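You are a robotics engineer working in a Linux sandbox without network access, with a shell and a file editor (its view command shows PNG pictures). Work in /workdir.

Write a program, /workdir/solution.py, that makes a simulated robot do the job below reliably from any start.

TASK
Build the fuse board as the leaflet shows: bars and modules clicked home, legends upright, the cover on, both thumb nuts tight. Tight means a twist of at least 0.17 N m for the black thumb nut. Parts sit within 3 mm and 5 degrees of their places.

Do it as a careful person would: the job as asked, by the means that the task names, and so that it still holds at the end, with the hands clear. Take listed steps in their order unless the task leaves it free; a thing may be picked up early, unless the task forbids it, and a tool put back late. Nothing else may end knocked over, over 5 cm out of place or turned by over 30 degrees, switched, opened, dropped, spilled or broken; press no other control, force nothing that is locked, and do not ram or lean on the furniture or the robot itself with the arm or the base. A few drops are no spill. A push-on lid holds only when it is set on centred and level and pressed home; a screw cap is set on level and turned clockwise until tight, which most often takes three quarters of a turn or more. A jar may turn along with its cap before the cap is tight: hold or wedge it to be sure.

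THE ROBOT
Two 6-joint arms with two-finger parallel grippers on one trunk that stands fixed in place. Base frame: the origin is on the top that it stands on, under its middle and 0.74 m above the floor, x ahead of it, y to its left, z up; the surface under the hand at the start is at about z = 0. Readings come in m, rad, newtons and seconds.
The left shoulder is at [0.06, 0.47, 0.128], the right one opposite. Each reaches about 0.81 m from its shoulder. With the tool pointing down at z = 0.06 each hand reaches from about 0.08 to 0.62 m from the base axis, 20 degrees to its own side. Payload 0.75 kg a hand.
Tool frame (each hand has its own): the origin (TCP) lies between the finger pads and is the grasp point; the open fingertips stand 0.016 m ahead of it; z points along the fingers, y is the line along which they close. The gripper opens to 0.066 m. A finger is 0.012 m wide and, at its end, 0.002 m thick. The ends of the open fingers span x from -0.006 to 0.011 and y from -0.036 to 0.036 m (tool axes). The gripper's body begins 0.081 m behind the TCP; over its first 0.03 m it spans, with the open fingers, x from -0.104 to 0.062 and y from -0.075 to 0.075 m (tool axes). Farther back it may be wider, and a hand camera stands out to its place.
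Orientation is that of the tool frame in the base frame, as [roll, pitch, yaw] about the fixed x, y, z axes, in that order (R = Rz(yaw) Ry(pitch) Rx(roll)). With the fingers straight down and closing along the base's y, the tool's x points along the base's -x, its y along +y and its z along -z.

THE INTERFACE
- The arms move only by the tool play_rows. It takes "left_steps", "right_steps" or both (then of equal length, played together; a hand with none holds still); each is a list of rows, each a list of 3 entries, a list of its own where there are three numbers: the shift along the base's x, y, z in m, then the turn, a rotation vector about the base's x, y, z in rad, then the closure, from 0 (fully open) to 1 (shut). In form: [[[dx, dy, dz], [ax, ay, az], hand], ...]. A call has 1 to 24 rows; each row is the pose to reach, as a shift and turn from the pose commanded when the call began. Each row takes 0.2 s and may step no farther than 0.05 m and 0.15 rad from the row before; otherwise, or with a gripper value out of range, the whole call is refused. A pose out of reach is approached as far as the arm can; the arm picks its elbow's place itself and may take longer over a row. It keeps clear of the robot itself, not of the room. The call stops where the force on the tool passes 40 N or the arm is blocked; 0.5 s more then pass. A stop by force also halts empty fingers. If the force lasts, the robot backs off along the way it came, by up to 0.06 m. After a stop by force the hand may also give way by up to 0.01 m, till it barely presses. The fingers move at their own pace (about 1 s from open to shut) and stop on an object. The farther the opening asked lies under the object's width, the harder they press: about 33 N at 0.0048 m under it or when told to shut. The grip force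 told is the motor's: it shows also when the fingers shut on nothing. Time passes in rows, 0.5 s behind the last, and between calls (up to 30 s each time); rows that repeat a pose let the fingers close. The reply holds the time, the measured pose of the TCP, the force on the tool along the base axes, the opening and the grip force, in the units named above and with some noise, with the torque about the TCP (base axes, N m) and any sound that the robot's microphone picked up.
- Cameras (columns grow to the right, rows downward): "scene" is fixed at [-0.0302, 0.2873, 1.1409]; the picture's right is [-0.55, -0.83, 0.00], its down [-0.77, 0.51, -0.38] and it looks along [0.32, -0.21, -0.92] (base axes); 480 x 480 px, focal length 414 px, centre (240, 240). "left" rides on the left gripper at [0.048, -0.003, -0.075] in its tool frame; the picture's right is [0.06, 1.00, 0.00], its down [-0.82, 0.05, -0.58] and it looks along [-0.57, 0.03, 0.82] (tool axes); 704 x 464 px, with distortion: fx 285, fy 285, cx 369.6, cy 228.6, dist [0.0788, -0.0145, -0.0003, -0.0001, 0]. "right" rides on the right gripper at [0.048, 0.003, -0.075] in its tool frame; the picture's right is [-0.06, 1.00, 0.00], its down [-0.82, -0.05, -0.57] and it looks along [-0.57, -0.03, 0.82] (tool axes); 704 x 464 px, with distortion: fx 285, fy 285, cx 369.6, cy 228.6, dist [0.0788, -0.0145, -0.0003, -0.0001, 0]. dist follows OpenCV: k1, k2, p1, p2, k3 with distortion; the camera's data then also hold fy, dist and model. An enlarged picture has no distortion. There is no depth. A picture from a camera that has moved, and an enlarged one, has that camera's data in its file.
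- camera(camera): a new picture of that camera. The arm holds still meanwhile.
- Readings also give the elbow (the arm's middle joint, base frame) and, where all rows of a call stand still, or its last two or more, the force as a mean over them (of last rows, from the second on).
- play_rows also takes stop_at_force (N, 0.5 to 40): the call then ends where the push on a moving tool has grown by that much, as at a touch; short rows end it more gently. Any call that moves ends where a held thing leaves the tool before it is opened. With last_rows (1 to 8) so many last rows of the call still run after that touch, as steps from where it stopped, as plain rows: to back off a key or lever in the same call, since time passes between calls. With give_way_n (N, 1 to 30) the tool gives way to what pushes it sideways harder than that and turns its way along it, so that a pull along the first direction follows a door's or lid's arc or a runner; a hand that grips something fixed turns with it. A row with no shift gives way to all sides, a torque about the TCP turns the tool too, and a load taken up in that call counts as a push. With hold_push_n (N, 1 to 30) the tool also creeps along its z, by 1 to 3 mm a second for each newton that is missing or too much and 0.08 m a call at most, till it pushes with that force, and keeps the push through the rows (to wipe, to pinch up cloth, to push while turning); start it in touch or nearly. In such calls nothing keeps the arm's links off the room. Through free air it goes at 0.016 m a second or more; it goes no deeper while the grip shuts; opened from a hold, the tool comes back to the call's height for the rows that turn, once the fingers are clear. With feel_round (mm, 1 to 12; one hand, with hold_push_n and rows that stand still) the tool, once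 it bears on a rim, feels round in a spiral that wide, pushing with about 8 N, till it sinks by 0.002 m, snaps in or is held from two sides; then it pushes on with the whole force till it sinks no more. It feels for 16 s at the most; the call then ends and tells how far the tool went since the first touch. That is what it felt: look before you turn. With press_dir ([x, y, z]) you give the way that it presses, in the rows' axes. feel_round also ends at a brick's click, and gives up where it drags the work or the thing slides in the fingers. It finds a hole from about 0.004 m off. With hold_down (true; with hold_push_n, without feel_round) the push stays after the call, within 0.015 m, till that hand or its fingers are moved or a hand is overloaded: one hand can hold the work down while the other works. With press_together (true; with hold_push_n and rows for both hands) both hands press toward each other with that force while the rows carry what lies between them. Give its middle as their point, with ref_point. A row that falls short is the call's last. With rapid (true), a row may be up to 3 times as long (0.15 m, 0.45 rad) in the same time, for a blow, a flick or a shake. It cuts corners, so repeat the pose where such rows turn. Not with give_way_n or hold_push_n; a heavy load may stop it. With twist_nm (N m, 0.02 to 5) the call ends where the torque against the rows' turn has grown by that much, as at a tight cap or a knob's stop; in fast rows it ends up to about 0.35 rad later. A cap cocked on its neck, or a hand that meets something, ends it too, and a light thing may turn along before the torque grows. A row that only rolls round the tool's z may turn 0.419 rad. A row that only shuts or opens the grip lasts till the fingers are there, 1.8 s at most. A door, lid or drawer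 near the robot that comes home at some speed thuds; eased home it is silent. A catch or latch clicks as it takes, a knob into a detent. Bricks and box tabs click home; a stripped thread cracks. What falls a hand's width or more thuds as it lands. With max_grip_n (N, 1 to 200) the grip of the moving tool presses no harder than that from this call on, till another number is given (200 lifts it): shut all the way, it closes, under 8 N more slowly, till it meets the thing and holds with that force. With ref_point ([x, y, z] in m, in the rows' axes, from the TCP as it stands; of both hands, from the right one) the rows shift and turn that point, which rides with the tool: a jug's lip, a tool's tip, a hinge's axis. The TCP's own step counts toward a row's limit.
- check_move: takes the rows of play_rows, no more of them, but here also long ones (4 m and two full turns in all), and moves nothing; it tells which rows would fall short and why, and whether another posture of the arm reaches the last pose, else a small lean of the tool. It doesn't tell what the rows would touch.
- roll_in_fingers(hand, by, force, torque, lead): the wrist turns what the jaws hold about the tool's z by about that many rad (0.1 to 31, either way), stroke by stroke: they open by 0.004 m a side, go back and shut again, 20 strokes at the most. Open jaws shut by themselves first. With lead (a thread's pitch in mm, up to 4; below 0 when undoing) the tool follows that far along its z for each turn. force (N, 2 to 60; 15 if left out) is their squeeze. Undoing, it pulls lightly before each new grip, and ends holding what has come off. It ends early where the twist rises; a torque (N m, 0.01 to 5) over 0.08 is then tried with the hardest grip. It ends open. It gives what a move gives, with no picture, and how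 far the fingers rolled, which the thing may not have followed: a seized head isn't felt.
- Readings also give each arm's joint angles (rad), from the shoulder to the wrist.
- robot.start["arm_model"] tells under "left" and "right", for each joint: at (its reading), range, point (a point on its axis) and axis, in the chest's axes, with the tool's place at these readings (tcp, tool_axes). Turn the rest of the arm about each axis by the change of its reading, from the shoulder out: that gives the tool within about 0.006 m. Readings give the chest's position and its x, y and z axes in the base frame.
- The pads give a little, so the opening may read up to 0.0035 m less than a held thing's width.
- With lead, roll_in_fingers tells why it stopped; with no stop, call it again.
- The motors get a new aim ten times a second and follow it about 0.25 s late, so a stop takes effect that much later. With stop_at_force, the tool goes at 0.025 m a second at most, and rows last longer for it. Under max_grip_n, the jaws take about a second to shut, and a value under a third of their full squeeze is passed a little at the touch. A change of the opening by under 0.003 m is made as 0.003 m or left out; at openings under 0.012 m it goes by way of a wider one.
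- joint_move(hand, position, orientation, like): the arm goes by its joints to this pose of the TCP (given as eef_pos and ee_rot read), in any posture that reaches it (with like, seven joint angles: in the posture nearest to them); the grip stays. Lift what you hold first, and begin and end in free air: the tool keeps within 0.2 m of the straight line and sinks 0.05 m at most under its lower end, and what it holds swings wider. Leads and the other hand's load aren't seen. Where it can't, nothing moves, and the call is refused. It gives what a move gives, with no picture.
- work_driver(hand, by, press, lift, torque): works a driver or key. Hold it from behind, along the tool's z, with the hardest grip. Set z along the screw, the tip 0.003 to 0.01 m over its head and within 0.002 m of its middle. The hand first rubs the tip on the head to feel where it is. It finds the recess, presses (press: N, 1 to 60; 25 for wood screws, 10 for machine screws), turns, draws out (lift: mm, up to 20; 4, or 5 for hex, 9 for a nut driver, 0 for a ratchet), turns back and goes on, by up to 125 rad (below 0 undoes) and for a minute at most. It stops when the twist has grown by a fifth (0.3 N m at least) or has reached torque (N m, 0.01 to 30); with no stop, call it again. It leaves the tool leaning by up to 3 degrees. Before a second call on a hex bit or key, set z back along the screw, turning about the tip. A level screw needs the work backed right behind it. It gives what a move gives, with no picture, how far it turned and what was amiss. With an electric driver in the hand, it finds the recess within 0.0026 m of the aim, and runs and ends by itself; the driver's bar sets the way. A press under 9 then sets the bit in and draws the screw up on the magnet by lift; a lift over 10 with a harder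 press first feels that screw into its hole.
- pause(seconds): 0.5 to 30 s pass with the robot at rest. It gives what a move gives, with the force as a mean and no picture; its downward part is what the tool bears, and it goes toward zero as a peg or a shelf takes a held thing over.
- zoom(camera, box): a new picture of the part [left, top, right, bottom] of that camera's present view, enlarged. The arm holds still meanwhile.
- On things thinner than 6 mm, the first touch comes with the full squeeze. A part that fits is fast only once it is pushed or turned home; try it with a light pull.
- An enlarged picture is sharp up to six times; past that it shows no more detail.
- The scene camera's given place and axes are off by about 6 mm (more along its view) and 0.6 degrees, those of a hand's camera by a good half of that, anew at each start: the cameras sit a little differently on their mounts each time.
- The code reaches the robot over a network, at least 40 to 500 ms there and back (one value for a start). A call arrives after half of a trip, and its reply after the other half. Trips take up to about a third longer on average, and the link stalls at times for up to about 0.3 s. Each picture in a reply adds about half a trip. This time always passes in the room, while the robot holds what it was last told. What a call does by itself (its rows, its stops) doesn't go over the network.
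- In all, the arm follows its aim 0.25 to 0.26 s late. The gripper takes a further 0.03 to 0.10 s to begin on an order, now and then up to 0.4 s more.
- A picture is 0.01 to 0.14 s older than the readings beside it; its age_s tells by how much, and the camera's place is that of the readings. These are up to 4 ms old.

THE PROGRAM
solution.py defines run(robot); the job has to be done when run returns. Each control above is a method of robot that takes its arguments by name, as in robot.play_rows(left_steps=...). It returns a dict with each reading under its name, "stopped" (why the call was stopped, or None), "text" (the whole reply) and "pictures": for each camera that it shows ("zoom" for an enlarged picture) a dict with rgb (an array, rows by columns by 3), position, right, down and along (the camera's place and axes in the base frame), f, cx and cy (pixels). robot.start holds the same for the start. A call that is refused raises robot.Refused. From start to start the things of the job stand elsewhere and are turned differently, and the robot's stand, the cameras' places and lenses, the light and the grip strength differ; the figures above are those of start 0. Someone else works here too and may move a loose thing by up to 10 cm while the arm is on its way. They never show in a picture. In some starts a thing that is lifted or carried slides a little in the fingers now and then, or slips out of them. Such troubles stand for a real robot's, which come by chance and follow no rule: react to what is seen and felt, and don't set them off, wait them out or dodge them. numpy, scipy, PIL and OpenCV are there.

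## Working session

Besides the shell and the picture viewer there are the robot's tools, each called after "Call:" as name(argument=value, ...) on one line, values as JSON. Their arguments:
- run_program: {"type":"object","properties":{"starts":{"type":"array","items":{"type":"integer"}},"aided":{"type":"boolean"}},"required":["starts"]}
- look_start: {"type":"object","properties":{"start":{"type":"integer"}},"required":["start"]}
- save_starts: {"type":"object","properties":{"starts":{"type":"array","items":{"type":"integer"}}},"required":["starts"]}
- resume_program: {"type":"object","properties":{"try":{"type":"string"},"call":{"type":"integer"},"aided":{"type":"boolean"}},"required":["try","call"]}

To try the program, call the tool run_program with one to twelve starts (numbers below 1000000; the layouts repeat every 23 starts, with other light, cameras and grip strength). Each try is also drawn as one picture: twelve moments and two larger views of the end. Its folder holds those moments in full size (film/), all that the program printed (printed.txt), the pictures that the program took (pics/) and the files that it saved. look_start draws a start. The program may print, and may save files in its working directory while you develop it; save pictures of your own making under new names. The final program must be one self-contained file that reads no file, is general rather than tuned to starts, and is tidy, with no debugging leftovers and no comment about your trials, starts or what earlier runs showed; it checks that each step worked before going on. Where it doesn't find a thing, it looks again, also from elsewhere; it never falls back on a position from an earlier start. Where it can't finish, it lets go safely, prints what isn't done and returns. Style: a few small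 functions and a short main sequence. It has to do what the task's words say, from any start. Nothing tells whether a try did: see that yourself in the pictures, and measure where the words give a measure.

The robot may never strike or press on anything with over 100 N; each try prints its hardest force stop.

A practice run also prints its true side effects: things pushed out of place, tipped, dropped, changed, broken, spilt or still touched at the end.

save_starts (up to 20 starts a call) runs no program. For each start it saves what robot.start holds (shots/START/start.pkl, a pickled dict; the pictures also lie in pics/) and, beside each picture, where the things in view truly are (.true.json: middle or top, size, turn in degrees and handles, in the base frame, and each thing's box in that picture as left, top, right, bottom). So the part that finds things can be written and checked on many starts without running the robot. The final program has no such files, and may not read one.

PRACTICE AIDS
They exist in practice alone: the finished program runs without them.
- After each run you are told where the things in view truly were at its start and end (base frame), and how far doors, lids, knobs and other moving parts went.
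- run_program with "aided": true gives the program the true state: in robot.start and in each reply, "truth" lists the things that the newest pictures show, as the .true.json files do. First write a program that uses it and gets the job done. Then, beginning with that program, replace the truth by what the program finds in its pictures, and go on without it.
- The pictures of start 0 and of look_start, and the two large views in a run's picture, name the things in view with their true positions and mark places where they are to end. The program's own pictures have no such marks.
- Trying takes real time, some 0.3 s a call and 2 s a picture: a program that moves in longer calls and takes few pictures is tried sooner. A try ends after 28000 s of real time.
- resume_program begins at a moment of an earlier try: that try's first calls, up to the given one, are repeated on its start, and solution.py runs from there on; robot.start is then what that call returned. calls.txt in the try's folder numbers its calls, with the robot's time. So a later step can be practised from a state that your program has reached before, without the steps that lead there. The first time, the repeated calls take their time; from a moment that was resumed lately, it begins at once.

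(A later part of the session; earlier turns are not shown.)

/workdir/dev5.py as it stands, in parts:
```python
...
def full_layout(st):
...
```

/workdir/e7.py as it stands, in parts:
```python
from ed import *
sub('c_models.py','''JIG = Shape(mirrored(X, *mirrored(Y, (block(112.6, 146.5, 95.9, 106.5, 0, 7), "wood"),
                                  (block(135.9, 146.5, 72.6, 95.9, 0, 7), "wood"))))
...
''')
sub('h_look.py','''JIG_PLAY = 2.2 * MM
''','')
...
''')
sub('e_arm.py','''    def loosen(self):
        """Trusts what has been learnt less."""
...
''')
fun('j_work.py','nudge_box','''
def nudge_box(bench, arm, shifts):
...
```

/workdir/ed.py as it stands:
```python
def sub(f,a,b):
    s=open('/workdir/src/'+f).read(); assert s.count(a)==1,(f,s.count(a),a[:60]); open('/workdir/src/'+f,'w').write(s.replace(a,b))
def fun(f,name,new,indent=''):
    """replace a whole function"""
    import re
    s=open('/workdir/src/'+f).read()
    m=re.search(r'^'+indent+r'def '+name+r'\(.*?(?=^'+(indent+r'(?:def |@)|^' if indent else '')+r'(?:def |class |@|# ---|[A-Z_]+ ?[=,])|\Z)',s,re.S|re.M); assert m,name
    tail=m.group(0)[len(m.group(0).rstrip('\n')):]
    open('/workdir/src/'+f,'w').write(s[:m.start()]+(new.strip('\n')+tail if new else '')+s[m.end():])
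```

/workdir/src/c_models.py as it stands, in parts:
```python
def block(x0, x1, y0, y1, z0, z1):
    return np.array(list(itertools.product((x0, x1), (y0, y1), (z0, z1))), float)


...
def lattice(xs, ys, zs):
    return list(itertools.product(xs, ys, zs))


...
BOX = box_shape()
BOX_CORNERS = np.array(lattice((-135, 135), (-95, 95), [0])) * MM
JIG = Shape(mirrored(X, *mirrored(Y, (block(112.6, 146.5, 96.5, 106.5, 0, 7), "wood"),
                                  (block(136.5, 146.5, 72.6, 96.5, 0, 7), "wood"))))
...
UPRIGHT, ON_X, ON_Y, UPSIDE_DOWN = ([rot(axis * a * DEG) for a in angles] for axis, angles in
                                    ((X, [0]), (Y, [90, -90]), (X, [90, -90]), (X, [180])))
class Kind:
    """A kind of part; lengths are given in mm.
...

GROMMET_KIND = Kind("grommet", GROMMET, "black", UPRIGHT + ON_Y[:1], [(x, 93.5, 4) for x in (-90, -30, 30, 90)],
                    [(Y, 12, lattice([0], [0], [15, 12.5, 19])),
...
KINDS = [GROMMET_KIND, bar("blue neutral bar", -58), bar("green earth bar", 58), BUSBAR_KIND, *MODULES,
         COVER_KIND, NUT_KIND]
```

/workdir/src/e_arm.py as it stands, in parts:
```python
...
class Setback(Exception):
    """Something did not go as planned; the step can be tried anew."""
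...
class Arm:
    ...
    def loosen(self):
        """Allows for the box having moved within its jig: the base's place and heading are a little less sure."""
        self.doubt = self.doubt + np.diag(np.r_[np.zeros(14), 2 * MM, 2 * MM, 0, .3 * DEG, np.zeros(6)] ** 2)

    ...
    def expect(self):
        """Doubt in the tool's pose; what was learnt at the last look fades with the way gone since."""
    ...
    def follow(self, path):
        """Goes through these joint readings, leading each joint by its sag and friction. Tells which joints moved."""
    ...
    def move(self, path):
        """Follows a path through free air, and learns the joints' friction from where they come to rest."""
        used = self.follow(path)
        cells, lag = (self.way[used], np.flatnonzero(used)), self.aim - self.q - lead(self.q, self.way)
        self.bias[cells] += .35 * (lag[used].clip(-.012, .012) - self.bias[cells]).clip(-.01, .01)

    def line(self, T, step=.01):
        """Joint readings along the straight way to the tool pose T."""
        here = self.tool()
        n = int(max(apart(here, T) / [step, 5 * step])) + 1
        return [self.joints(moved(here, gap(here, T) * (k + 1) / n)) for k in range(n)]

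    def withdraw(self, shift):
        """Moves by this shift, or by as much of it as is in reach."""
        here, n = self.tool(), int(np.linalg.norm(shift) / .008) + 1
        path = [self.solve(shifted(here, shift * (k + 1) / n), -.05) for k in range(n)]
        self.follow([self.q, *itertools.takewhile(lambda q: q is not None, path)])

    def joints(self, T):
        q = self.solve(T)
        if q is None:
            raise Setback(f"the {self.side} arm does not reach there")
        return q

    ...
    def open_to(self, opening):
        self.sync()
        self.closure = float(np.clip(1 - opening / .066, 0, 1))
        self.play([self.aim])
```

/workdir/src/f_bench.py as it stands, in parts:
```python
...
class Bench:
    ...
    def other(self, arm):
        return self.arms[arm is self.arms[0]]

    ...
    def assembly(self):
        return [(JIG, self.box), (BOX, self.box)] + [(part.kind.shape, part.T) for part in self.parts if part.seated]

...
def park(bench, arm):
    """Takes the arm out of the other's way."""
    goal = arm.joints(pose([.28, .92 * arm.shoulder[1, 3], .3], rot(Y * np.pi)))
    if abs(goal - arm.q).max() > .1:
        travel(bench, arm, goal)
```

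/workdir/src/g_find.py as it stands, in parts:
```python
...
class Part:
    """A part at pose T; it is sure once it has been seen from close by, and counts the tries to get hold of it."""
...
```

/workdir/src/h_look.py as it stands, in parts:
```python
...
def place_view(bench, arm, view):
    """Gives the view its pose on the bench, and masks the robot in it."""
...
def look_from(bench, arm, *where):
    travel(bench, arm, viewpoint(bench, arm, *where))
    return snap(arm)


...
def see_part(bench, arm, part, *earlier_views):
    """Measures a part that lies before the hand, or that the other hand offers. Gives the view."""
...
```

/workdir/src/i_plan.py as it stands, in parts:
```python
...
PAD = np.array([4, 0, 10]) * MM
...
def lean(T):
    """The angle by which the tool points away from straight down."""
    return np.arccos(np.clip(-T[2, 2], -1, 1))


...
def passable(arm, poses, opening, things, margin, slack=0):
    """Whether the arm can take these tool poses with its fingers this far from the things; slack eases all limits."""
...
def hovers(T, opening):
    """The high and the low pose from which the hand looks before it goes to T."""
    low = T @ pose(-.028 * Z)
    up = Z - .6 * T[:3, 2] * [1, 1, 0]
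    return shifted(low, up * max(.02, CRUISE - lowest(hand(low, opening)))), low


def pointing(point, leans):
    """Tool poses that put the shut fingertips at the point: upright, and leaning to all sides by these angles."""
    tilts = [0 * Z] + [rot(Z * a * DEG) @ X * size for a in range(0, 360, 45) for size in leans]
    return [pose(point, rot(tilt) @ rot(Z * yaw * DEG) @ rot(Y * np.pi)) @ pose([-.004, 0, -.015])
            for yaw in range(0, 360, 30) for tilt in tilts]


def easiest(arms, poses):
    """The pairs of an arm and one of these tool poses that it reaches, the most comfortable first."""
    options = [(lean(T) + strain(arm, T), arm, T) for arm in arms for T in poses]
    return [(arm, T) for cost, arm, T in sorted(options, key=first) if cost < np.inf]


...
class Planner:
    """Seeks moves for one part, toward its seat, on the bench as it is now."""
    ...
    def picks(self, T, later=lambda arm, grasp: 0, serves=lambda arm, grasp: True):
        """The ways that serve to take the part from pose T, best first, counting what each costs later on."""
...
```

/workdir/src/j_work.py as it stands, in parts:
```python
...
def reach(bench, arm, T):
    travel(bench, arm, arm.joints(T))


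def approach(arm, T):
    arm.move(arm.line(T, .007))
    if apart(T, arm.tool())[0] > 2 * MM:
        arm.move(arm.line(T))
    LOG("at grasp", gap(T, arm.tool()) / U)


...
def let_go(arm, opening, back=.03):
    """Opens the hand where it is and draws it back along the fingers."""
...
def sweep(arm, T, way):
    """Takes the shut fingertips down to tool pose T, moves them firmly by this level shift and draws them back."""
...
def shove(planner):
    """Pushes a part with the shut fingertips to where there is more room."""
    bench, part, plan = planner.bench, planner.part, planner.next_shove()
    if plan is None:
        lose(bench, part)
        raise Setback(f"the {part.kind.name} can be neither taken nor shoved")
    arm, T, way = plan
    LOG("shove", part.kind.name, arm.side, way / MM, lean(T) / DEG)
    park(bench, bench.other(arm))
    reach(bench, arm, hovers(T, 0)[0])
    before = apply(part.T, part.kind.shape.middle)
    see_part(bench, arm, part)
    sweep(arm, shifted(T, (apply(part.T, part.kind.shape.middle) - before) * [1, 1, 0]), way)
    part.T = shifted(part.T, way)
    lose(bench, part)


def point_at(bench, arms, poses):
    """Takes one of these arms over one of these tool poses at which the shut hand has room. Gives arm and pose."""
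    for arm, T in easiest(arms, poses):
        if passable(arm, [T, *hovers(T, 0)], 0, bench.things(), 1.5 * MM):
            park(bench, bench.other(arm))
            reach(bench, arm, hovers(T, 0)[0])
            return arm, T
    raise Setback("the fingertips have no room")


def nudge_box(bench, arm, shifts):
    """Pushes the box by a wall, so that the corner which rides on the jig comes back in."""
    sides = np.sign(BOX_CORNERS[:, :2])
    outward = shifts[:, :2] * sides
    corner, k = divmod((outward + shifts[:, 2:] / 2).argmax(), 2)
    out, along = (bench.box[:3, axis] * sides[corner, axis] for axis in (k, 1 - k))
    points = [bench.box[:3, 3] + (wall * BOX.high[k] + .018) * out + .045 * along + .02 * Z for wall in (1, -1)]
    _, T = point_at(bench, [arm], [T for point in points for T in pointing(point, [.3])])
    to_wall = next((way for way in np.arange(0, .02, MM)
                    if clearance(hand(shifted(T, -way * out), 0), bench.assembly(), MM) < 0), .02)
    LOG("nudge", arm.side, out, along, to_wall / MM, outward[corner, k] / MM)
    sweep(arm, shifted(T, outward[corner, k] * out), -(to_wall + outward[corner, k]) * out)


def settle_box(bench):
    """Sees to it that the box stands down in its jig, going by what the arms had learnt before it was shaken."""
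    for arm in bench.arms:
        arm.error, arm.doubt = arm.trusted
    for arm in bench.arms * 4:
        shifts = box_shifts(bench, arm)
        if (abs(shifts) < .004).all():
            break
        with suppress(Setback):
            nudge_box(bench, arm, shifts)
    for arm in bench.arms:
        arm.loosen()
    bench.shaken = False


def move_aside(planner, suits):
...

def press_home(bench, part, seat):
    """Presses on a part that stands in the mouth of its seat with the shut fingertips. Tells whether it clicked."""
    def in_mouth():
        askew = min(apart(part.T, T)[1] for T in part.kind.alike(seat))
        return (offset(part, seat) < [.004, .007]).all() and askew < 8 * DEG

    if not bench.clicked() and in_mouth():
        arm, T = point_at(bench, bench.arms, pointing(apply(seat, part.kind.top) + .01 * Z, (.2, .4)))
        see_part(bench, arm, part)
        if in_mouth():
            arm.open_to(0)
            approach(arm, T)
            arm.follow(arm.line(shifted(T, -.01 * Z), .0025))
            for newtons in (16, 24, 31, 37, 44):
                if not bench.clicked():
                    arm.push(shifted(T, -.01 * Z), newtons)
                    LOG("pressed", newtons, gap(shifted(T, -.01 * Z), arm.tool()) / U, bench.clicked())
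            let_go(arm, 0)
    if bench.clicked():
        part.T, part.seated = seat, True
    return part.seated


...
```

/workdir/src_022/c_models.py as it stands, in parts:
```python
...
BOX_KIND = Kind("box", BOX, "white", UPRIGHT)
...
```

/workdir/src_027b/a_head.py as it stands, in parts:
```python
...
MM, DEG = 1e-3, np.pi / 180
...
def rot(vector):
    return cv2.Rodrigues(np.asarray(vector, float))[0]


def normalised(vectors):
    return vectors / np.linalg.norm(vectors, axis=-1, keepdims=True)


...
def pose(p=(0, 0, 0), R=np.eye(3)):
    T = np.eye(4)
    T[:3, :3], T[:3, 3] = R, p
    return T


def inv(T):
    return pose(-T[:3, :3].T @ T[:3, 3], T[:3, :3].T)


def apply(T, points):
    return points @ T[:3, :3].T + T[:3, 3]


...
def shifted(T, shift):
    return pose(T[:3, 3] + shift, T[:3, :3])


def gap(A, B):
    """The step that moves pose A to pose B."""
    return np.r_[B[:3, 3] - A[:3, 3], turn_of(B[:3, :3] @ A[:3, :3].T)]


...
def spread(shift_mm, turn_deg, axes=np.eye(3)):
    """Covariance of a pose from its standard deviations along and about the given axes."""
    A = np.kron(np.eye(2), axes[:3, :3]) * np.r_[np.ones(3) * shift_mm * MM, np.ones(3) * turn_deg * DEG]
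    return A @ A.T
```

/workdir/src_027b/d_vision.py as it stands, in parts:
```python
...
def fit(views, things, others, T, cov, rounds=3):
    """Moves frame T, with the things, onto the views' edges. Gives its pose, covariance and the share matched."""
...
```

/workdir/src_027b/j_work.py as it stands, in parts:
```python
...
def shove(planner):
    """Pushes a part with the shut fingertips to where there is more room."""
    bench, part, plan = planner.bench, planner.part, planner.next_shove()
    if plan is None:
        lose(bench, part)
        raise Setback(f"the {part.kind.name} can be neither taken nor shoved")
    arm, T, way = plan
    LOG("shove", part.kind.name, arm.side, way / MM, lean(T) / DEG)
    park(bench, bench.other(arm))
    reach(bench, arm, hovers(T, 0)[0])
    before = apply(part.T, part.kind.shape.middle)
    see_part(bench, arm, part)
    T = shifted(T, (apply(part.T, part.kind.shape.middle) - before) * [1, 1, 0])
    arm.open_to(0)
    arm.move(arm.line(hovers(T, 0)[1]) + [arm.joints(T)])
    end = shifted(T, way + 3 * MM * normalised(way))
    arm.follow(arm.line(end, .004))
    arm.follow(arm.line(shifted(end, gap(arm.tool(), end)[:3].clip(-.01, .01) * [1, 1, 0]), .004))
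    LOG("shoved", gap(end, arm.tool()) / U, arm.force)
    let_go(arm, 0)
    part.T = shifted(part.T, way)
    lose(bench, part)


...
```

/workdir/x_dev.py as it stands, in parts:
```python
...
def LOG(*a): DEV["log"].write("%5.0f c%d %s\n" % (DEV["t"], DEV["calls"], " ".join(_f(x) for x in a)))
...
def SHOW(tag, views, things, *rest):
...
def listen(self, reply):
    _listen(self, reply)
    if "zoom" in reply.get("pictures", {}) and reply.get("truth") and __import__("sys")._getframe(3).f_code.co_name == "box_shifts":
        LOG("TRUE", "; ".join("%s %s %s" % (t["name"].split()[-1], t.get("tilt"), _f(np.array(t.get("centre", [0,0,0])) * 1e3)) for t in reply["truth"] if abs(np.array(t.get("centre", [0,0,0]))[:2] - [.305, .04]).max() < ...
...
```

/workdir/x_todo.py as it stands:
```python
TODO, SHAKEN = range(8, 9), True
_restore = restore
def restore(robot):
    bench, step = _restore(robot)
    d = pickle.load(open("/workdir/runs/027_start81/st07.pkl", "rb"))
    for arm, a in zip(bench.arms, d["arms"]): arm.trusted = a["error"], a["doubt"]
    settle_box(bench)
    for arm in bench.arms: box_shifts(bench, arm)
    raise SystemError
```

```bash
cd /workdir; cat > e8.py <<'E'
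from ed import *
sub('c_models.py','''BOX_CORNERS = np.array(lattice((-135, 135), (-95, 95), [0])) * MM
''','')
sub('c_models.py','''GROMMET_KIND = Kind(''','''BOX_KIND = Kind("box", BOX, "white", UPRIGHT, [], [(X, 3, lattice((-133.5, 133.5), (-45, 60), [26])),
                                                   (Y, 3, lattice((-60, 60), (-93.5, 93.5), [26]))])
GROMMET_KIND = Kind(''')
fun('h_look.py','box_shifts','''
def see_box(bench, arm):
    """The box's pose, measured against its jig."""
    park(bench, bench.other(arm))
    arm.open_to(.066)
    view = place_view(bench, arm, look_from(bench, arm, bench.box[:3, 3] + .03 * X, .32, (0, 0), (-15, 0, 15)))
    things, count, tool = bench.things(), len(bench.assembly()), arm.tool()
    view.T = tool @ inv(fit([view], things[:1], things[1:], tool, arm.expect())[0]) @ view.T
    T, _, share = fit([view], things[1:count], things[:1] + things[count:], bench.box, spread([6, 6, 3], 2))
    SHOW("box", view, bench, share, (apply(inv(bench.box) @ T, block(-.135, .135, -.095, .095, 0, 0)[::2]) - block(-.135, .135, -.095, .095, 0, 0)[::2]).T / MM)
    return T if share > .3 else bench.box
''')
fun('j_work.py','point_at','')
fun('j_work.py','sweep','')
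sub('j_work.py','''    sweep(arm, shifted(T, (apply(part.T, part.kind.shape.middle) - before) * [1, 1, 0]), way)
''','''    T = shifted(T, (apply(part.T, part.kind.shape.middle) - before) * [1, 1, 0])
    arm.open_to(0)
    arm.move(arm.line(hovers(T, 0)[1]) + [arm.joints(T)])
    arm.drag(shifted(T, way + 3 * MM * normalised(way)), 2)
    let_go(arm, 0)
''')
sub('e_arm.py','''    def withdraw(self, shift):''','''    def drag(self, T, strokes):
        """Moves to the tool pose T against friction: each stroke aims beyond it by what was missing on the level."""
        aim = T
        for _ in range(strokes):
            self.follow(self.line(aim, .004))
            LOG("dragged", gap(T, self.tool()) / U, self.force)
            aim = shifted(aim, gap(self.tool(), T)[:3].clip(-.01, .01) * [1, 1, 0])

    def withdraw(self, shift):''')
fun('j_work.py','nudge_box','''
def set_box_back(bench, T):
    """Takes the box, which rides on its jig at pose T, by a wall at its high side and sets it down in the jig."""
    def way_back(grasp):
        return gap(T @ grasp.G, bench.box @ grasp.G)[:3]

    planner = Planner(bench, Part(BOX_KIND, T), bench.box)
    for arm, grasp, opening in planner.picks(bench.box, lambda arm, grasp: 300 * way_back(grasp)[2] - grasp.cost):
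        LOG("box back", arm.side, apply(grasp.G, PAD) / MM, lean(grasp.G) / DEG, opening, way_back(grasp) / MM)
        high, low = hovers(T @ grasp.G, opening)
        park(bench, bench.other(arm))
        reach(bench, arm, high)
        arm.open_to(opening)
        arm.move(arm.line(low))
        approach(arm, T @ grasp.G)
        arm.open_to(0)
        home = shifted(arm.tool(), way_back(grasp))
        try:
            arm.drag(shifted(home, .012 * Z), 4)
            arm.drag(shifted(home, -.003 * Z), 1)
        finally:
            let_go(arm, opening)
        return
''')
fun('j_work.py','settle_box','''
def settle_box(bench):
    """Sees to it that the box stands down in its jig, going by what the arms had learnt before it was shaken."""
    corners = block(-135, 135, -95, 95, 0, 0) * MM
    for arm in bench.arms:
        arm.error, arm.doubt = arm.trusted
    for arm in bench.arms * 3:
        T = see_box(bench, arm)
        if abs(apply(T, corners) - apply(bench.box, corners)).max() < .004:
            break
        set_box_back(bench, T)
    for arm in bench.arms:
        arm.loosen()
    bench.shaken = False
''')
sub('j_work.py','''        arm, T = point_at(bench, bench.arms, pointing(apply(seat, part.kind.top) + .01 * Z, (.2, .4)))
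        see_part(bench, arm, part)
''','''        arm, T = point_at(bench, apply(seat, part.kind.top) + .01 * Z)
        see_part(bench, arm, part)
''')
sub('j_work.py','''def press_home(''','''def point_at(bench, point):
    """Takes a hand over the tool pose at which its shut fingertips are at the point. Gives the arm and that pose."""
    for arm, T in easiest(bench.arms, pointing(point, (.2, .4))):
        if passable(arm, [T, *hovers(T, 0)], 0, bench.things(), 1.5 * MM):
            park(bench, bench.other(arm))
            reach(bench, arm, hovers(T, 0)[0])
            return arm, T
    raise Setback("the fingertips have no room")


def press_home(''')
E
python e8.py; sed -i 's/box_shifts/see_box/' x_dev.py x_todo.py; sed -i 's/dev5.box_shifts=.*/dev5.see_box=lambda b,a:b.box/' mock.py
cat > t93.py <<'E'
from dev5 import *
b=full_layout(0)
for n in (0,7,8,12,17):
  b.parts=[Part(k,b.box@s) for k in KINDS for s in k.seats][:n]
  for p in b.parts: p.seated=True
  for axis,sg in ((X,1),(X,-1),(Y,1),(Y,-1)):
    L=.135 if axis[0] else .095
    T=b.box@pose(sg*axis*.005+.0035*Z,rot(np.cross(sg*axis,Z)*.0035/L)); t=time.time()
    def way_back(grasp): return gap(T @ grasp.G, b.box @ grasp.G)[:3]
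    for arm,grasp,o in Planner(b,Part(BOX_KIND,T),b.box).picks(b.box, lambda arm, grasp: 300 * way_back(grasp)[2] - grasp.cost):
        print(n,axis*sg,arm.side,apply(grasp.G,PAD)/MM,round(lean(grasp.G)/DEG),o,way_back(grasp)/MM,round(time.time()-t,1)); break
    else: print(n,axis*sg,'none')
E
export OMP_NUM_THREADS=1; python t93.py; ./build.sh x_dev.py x_main1.py x_todo.py
```

```text
0 [1. 0. 0.] right [133.5 -45.   26. ] 0 0.015 [ 0.04  4.02 -6.95] 0.5
0 [-1. -0. -0.] left [-133.5   60.    26. ] 0 0.020999999999999998 [-0.04 -4.02 -6.95] 0.1
0 [0. 1. 0.] left [-60.   93.5  26. ] 0 0.020999999999999998 [-3.61  0.04 -6.92] 0.1
0 [-0. -1. -0.] left [-60.  -93.5  26. ] 0 0.020999999999999998 [ 3.61 -0.04 -6.92] 0.1
7 [1. 0. 0.] right [133.5 -45.   26. ] 0 0.015 [ 0.04  4.02 -6.95] 0.1
7 [-1. -0. -0.] left [-133.5   60.    26. ] 0 0.020999999999999998 [-0.04 -4.02 -6.95] 0.1
7 [0. 1. 0.] left [-60.   93.5  26. ] 0 0.020999999999999998 [-3.61  0.04 -6.92] 0.1
7 [-0. -1. -0.] left [-60.  -93.5  26. ] 0 0.020999999999999998 [ 3.61 -0.04 -6.92] 0.1
8 [1. 0. 0.] right [133.5 -45.   26. ] 0 0.015 [ 0.04  4.02 -6.95] 0.1
8 [-1. -0. -0.] left [-133.5   60.    26. ] 0 0.020999999999999998 [-0.04 -4.02 -6.95] 0.1
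8 [0. 1. 0.] left [-60.   93.5  26. ] 0 0.020999999999999998 [-3.61  0.04 -6.92] 0.1
8 [-0. -1. -0.] left [-60.  -93.5  26. ] 0 0.020999999999999998 [ 3.61 -0.04 -6.92] 0.1
12 [1. 0. 0.] right [133.5 -45.   26. ] 0 0.015 [ 0.04  4.02 -6.95] 0.1
12 [-1. -0. -0.] left [-133.5   60.    26. ] 0 0.020999999999999998 [-0.04 -4.02 -6.95] 0.1
12 [0. 1. 0.] left [-60.   93.5  26. ] 0 0.020999999999999998 [-3.61  0.04 -6.92] 0.1
12 [-0. -1. -0.] left [-60.  -93.5  26. ] 0 0.020999999999999998 [ 3.61 -0.04 -6.92] 0.1
17 [1. 0. 0.] right [133.5  60.   26. ] 0 0.020999999999999998 [ 0.04  4.02 -6.95] 0.1
17 [-1. -0. -0.] left [-133.5   60.    26. ] 0 0.020999999999999998 [-0.04 -4.02 -6.95] 0.1
17 [0. 1. 0.] left [-60.   93.5  26. ] 0 0.020999999999999998 [-3.61  0.04 -6.92] 0.1
17 [-0. -1. -0.] left [-60.  -93.5  26. ] 0 0.020999999999999998 [ 3.61 -0.04 -6.92] 0.1
2239 solution.py
```

```bash
cd /workdir; python - <<'E'
from ed import *
sub('j_work.py','''        T = see_box(bench, arm)
        if abs(apply(T, corners) - apply(bench.box, corners)).max() < .004:
            break
        set_box_back(bench, T)
''','''        with suppress(Setback):
            T = see_box(bench, arm)
            if abs(apply(T, corners) - apply(bench.box, corners)).max() < .004:
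                break
            set_box_back(bench, T)
''')
E
./build.sh x_dev.py x_main1.py x_todo.py
```

```text
2240 solution.py
```

Call:
resume_program(try="027_start81", call=563, aided=true)

```text
start 81: the program ran to its end; ended at 1159 s after 30 calls; force stops 0; side effects: none; picture: runs/030_start81/film.png
truly, at the start (base frame, m): slide-in grommet middle [0.484, 0.505, 0.006], turned -170.0 degrees; slide-in grommet middle [0.475, 0.424, 0.021], turned 123.0 degrees; slide-in grommet middle [0.523, 0.289, 0.019], turned -148.0 degrees; slide-in grommet middle [0.489, 0.233, 0.021], turned -66.0 degrees; orange busbar middle [0.442, -0.231, 0.021], turned -89.0 degrees; fuse board cover middle [0.305, 0.345, 0.033], turned -90.0 degrees; blue neutral bar middle [0.44, -0.011, 0.016], turned -72.0 degrees; green earth bar middle [0.471, 0.057, 0.016], turned -7.0 degrees; red main switch middle [0.153, -0.155, 0.023], turned 180.0 degrees; white trip switch middle [0.293, -0.147, 0.027], turned 54.0 degrees; black breaker middle [0.37, -0.318, 0.047], turned -90.0 degrees; purple breaker middle [0.245, -0.22, 0.047], turned -90.0 degrees; purple breaker middle [0.37, -0.367, 0.047], turned -90.0 degrees; yellow breaker middle [0.245, -0.318, 0.047], turned -90.0 degrees; blue breaker middle [0.37, -0.269, 0.047], turned -90.0 degrees; blue breaker middle [0.245, -0.367, 0.047], turned -90.0 degrees
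truly, at the end (base frame, m): slide-in grommet middle [0.4, 0.07, 0.026], turned -90.0 degrees; slide-in grommet middle [0.4, 0.13, 0.026], turned 90.0 degrees; slide-in grommet middle [0.4, 0.011, 0.026], turned 90.0 degrees; slide-in grommet middle [0.4, -0.049, 0.026], turned -90.0 degrees; orange busbar middle [0.264, 0.04, 0.025], turned -90.0 degrees; fuse board cover middle [0.305, 0.344, 0.033], turned -90.0 degrees; blue neutral bar middle [0.368, 0.099, 0.025], turned 90.0 degrees; green earth bar middle [0.368, -0.017, 0.025], turned -90.0 degrees; red main switch middle [0.306, 0.13, 0.058], turned -91.0 degrees; white trip switch middle [0.293, -0.147, 0.027], turned 59.0 degrees; black breaker middle [0.37, -0.319, 0.047], turned -90.0 degrees; purple breaker middle [0.245, -0.221, 0.047], turned -90.0 degrees; purple breaker middle [0.37, -0.368, 0.047], turned -90.0 degrees; yellow breaker middle [0.245, -0.319, 0.047], turned -90.0 degrees; blue breaker middle [0.37, -0.27, 0.047], turned -90.0 degrees; blue breaker middle [0.245, -0.368, 0.047], turned -90.0 degrees
SystemError
 87
```

```bash
cd /workdir; grep -v "joints allow\|force \[\| part \| load " runs/030_start81/log.txt | cut -c1-250 | head -40
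```

```text
    0 c0 restored /workdir/runs/027_start81/st08.pkl
 1106 c3 TRUE grommet 2 [396.0 74.0 31.0]; grommet 2 [395.0 134.0 32.0]; grommet 2 [397.0 14.0 29.0]; grommet 2 [399.0 -46.0 28.0]; busbar 2 [261.0 40.0 29.0]; switch 2 [302.0 130.0 64.0]
 1106 c3 #1 box 0.45 [0.83 -3.8 0.65 -4.0 -5.0 -5.0 1.5 1.5 8.6 8.0 1.4 0.79]
 1106 c3 box back left [-133.5 60.0 26.0] 0.00 0.02 [4.9 -2.1 -8.0]
 1115 c7 at grasp [0.93 0.17 0.24 0.16 -0.11 -0.39]
 1118 c9 dragged [-4.6 1.9 -3.6 0.64 0.65 0.03] [-5.3 4.6 -3.8]
 1119 c10 dragged [-3.2 1.1 -3.7 0.93 1.3 -0.11] [-12.2 8.4 1.0]
 1121 c11 dragged [2.4 -1.6 -5.4 0.68 1.1 -1.1] [-12.6 8.7 -0.90]
 1122 c12 dragged [2.2 -0.84 -8.7 0.71 0.95 -1.0] [4.2 -5.7 -7.7]
 1124 c13 dragged [1.6 -0.64 3.9 -0.13 -0.23 -1.0] [3.1 -1.9 3.2]
 1138 c20 TRUE grommet 0 [400.0 70.0 26.0]; grommet 0 [400.0 130.0 26.0]; grommet 0 [400.0 11.0 26.0]; grommet 0 [400.0 -49.0 26.0]; busbar 0 [264.0 40.0 25.0]; switch 0 [306.0 130.0 58.0]
 1138 c20 #2 box 0.41 [-0.75 -0.57 -0.75 -0.57 2.1 2.1 1.9 1.9 -0.37 -0.38 -0.40 -0.40]
 1148 c23 TRUE grommet 0 [400.0 70.0 26.0]; grommet 0 [400.0 130.0 26.0]; grommet 0 [400.0 11.0 26.0]; grommet 0 [400.0 -49.0 26.0]; busbar 0 [264.0 40.0 25.0]; switch 0 [306.0 130.0 58.0]
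 1148 c23 #3 box 0.44 [-1.1 -3.1 -1.1 -3.1 0.92 0.91 3.8 3.8 0.91 1.3 -0.17 0.19]
 1158 c26 TRUE grommet 0 [400.0 70.0 26.0]; grommet 0 [400.0 130.0 26.0]; grommet 0 [400.0 11.0 26.0]; grommet 0 [400.0 -49.0 26.0]; busbar 0 [264.0 40.0 25.0]; switch 0 [306.0 130.0 58.0]
 1158 c26 #4 box 0.40 [-0.24 -1.0 -0.24 -1.0 -1.3 -1.3 -0.19 -0.19 -0.05 -0.54 -0.17 -0.66]
 1158 c26 Traceback (most recent call last):
  File "solution.py", line 2207, in run
    bench, step0 = restore(robot); DEV['bench'] = bench
                   ~~~~~~~^^^^^^^
  File "solution.py", line 2240, in restore
    raise SystemError
SystemError
```

```bash
cd /workdir && ls && wc src/* && cat build.sh final.sh && cat src/x_main1.py src/x_todo.py
```

```text
boxcams.pkl
boxcams2.pkl
boxcams3.pkl
build.sh
cal9.pkl
cols.pkl
dev1.py
dev2.py
dev3.py
dev4.py
dev5.py
e1.py
e2.py
e3.py
e4.py
e5.py
e6.py
e7.py
e8.py
ed.py
exp.py
explib.py
final.sh
final_025.py
lg.sh
mock.py
models0.py
par.pkl
par4.pkl
par5.pkl
parts0.pkl
pics
runs
sheet.py
shots
solution.py
src
src_018
src_019
src_021
src_022
src_023
src_023a
src_025
src_027
src_027b
start0
t1.py
t10.py
t11.py
t12.py
t13.py
t14.py
t15.py
t16.py
t17.py
t18.py
t2.py
t20.py
t21.py
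t22.py
t23.py
t24.py
t25.py
t26.py
t27.py
t28.py
t29.py
t3.py
t30.py
t31.py
t32.py
t33.py
t34.py
t35.py
t36.py
t37.py
t38.py
t39.py
t4.py
t40.py
t41.py
t42.py
t43.py
t44.py
t45.py
t46.py
t47.py
t48.py
t49.py
t5.py
t50.py
t51.py
t52.py
t53.py
t54.py
t55.py
t56.py
t57.py
t58.py
t59.py
t6.py
t60.py
t61.py
t62.py
t63.py
t64.py
t65.py
t66.py
t67.py
t68.py
t69.py
t7.py
t70.py
t71.py
t72.py
t73.py
t74.py
t75.py
t76.py
t77.py
t78.py
t79.py
t8.py
t80.py
t81.py
t82.py
t83.py
t84.py
t85.py
t86.py
t87.py
t88.py
t89.py
t9.py
t90.py
t91.py
t92.py
t93.py
tools.py
v
vis0.py
x_dev.py
x_fric.py
x_hard.py
x_main1.py
x_self.py
x_survey.py
x_todo.py
    75    276   2013 src/a_head.py
    81    589   4645 src/b_shape.py
   168   1443   9900 src/c_models.py
   153   1162   8400 src/d_vision.py
   231   1506  11400 src/e_arm.py
   140    761   5760 src/f_bench.py
   319   2374  17777 src/g_find.py
   253   1565  11869 src/h_look.py
   236   1869  13872 src/i_plan.py
   450   2231  18521 src/j_work.py
    27     89    878 src/k_main.py
  2133  13865 105035 total
#!/bin/bash
# usage: build.sh [extra dev files...]
cd /workdir; cat src/[a-y]_*.py "$@" > solution.py; python -c "import ast;ast.parse(open('/workdir/solution.py').read())" && wc -l solution.py
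#!/bin/bash
# builds the final program: all sources without the development lines
cd /workdir; cat src/[a-y]_*.py | grep -v '^ *\(LOG\|SHOW\|FOUND\|CALL\|KEEP\)(' > ${1:-solution.py}; python -c "import ast;ast.parse(open('${1:-solution.py}').read())" && wc -l ${1:-solution.py}cat: src/x_main1.py: No such file or directory
cat: src/x_todo.py: No such file or directory
```

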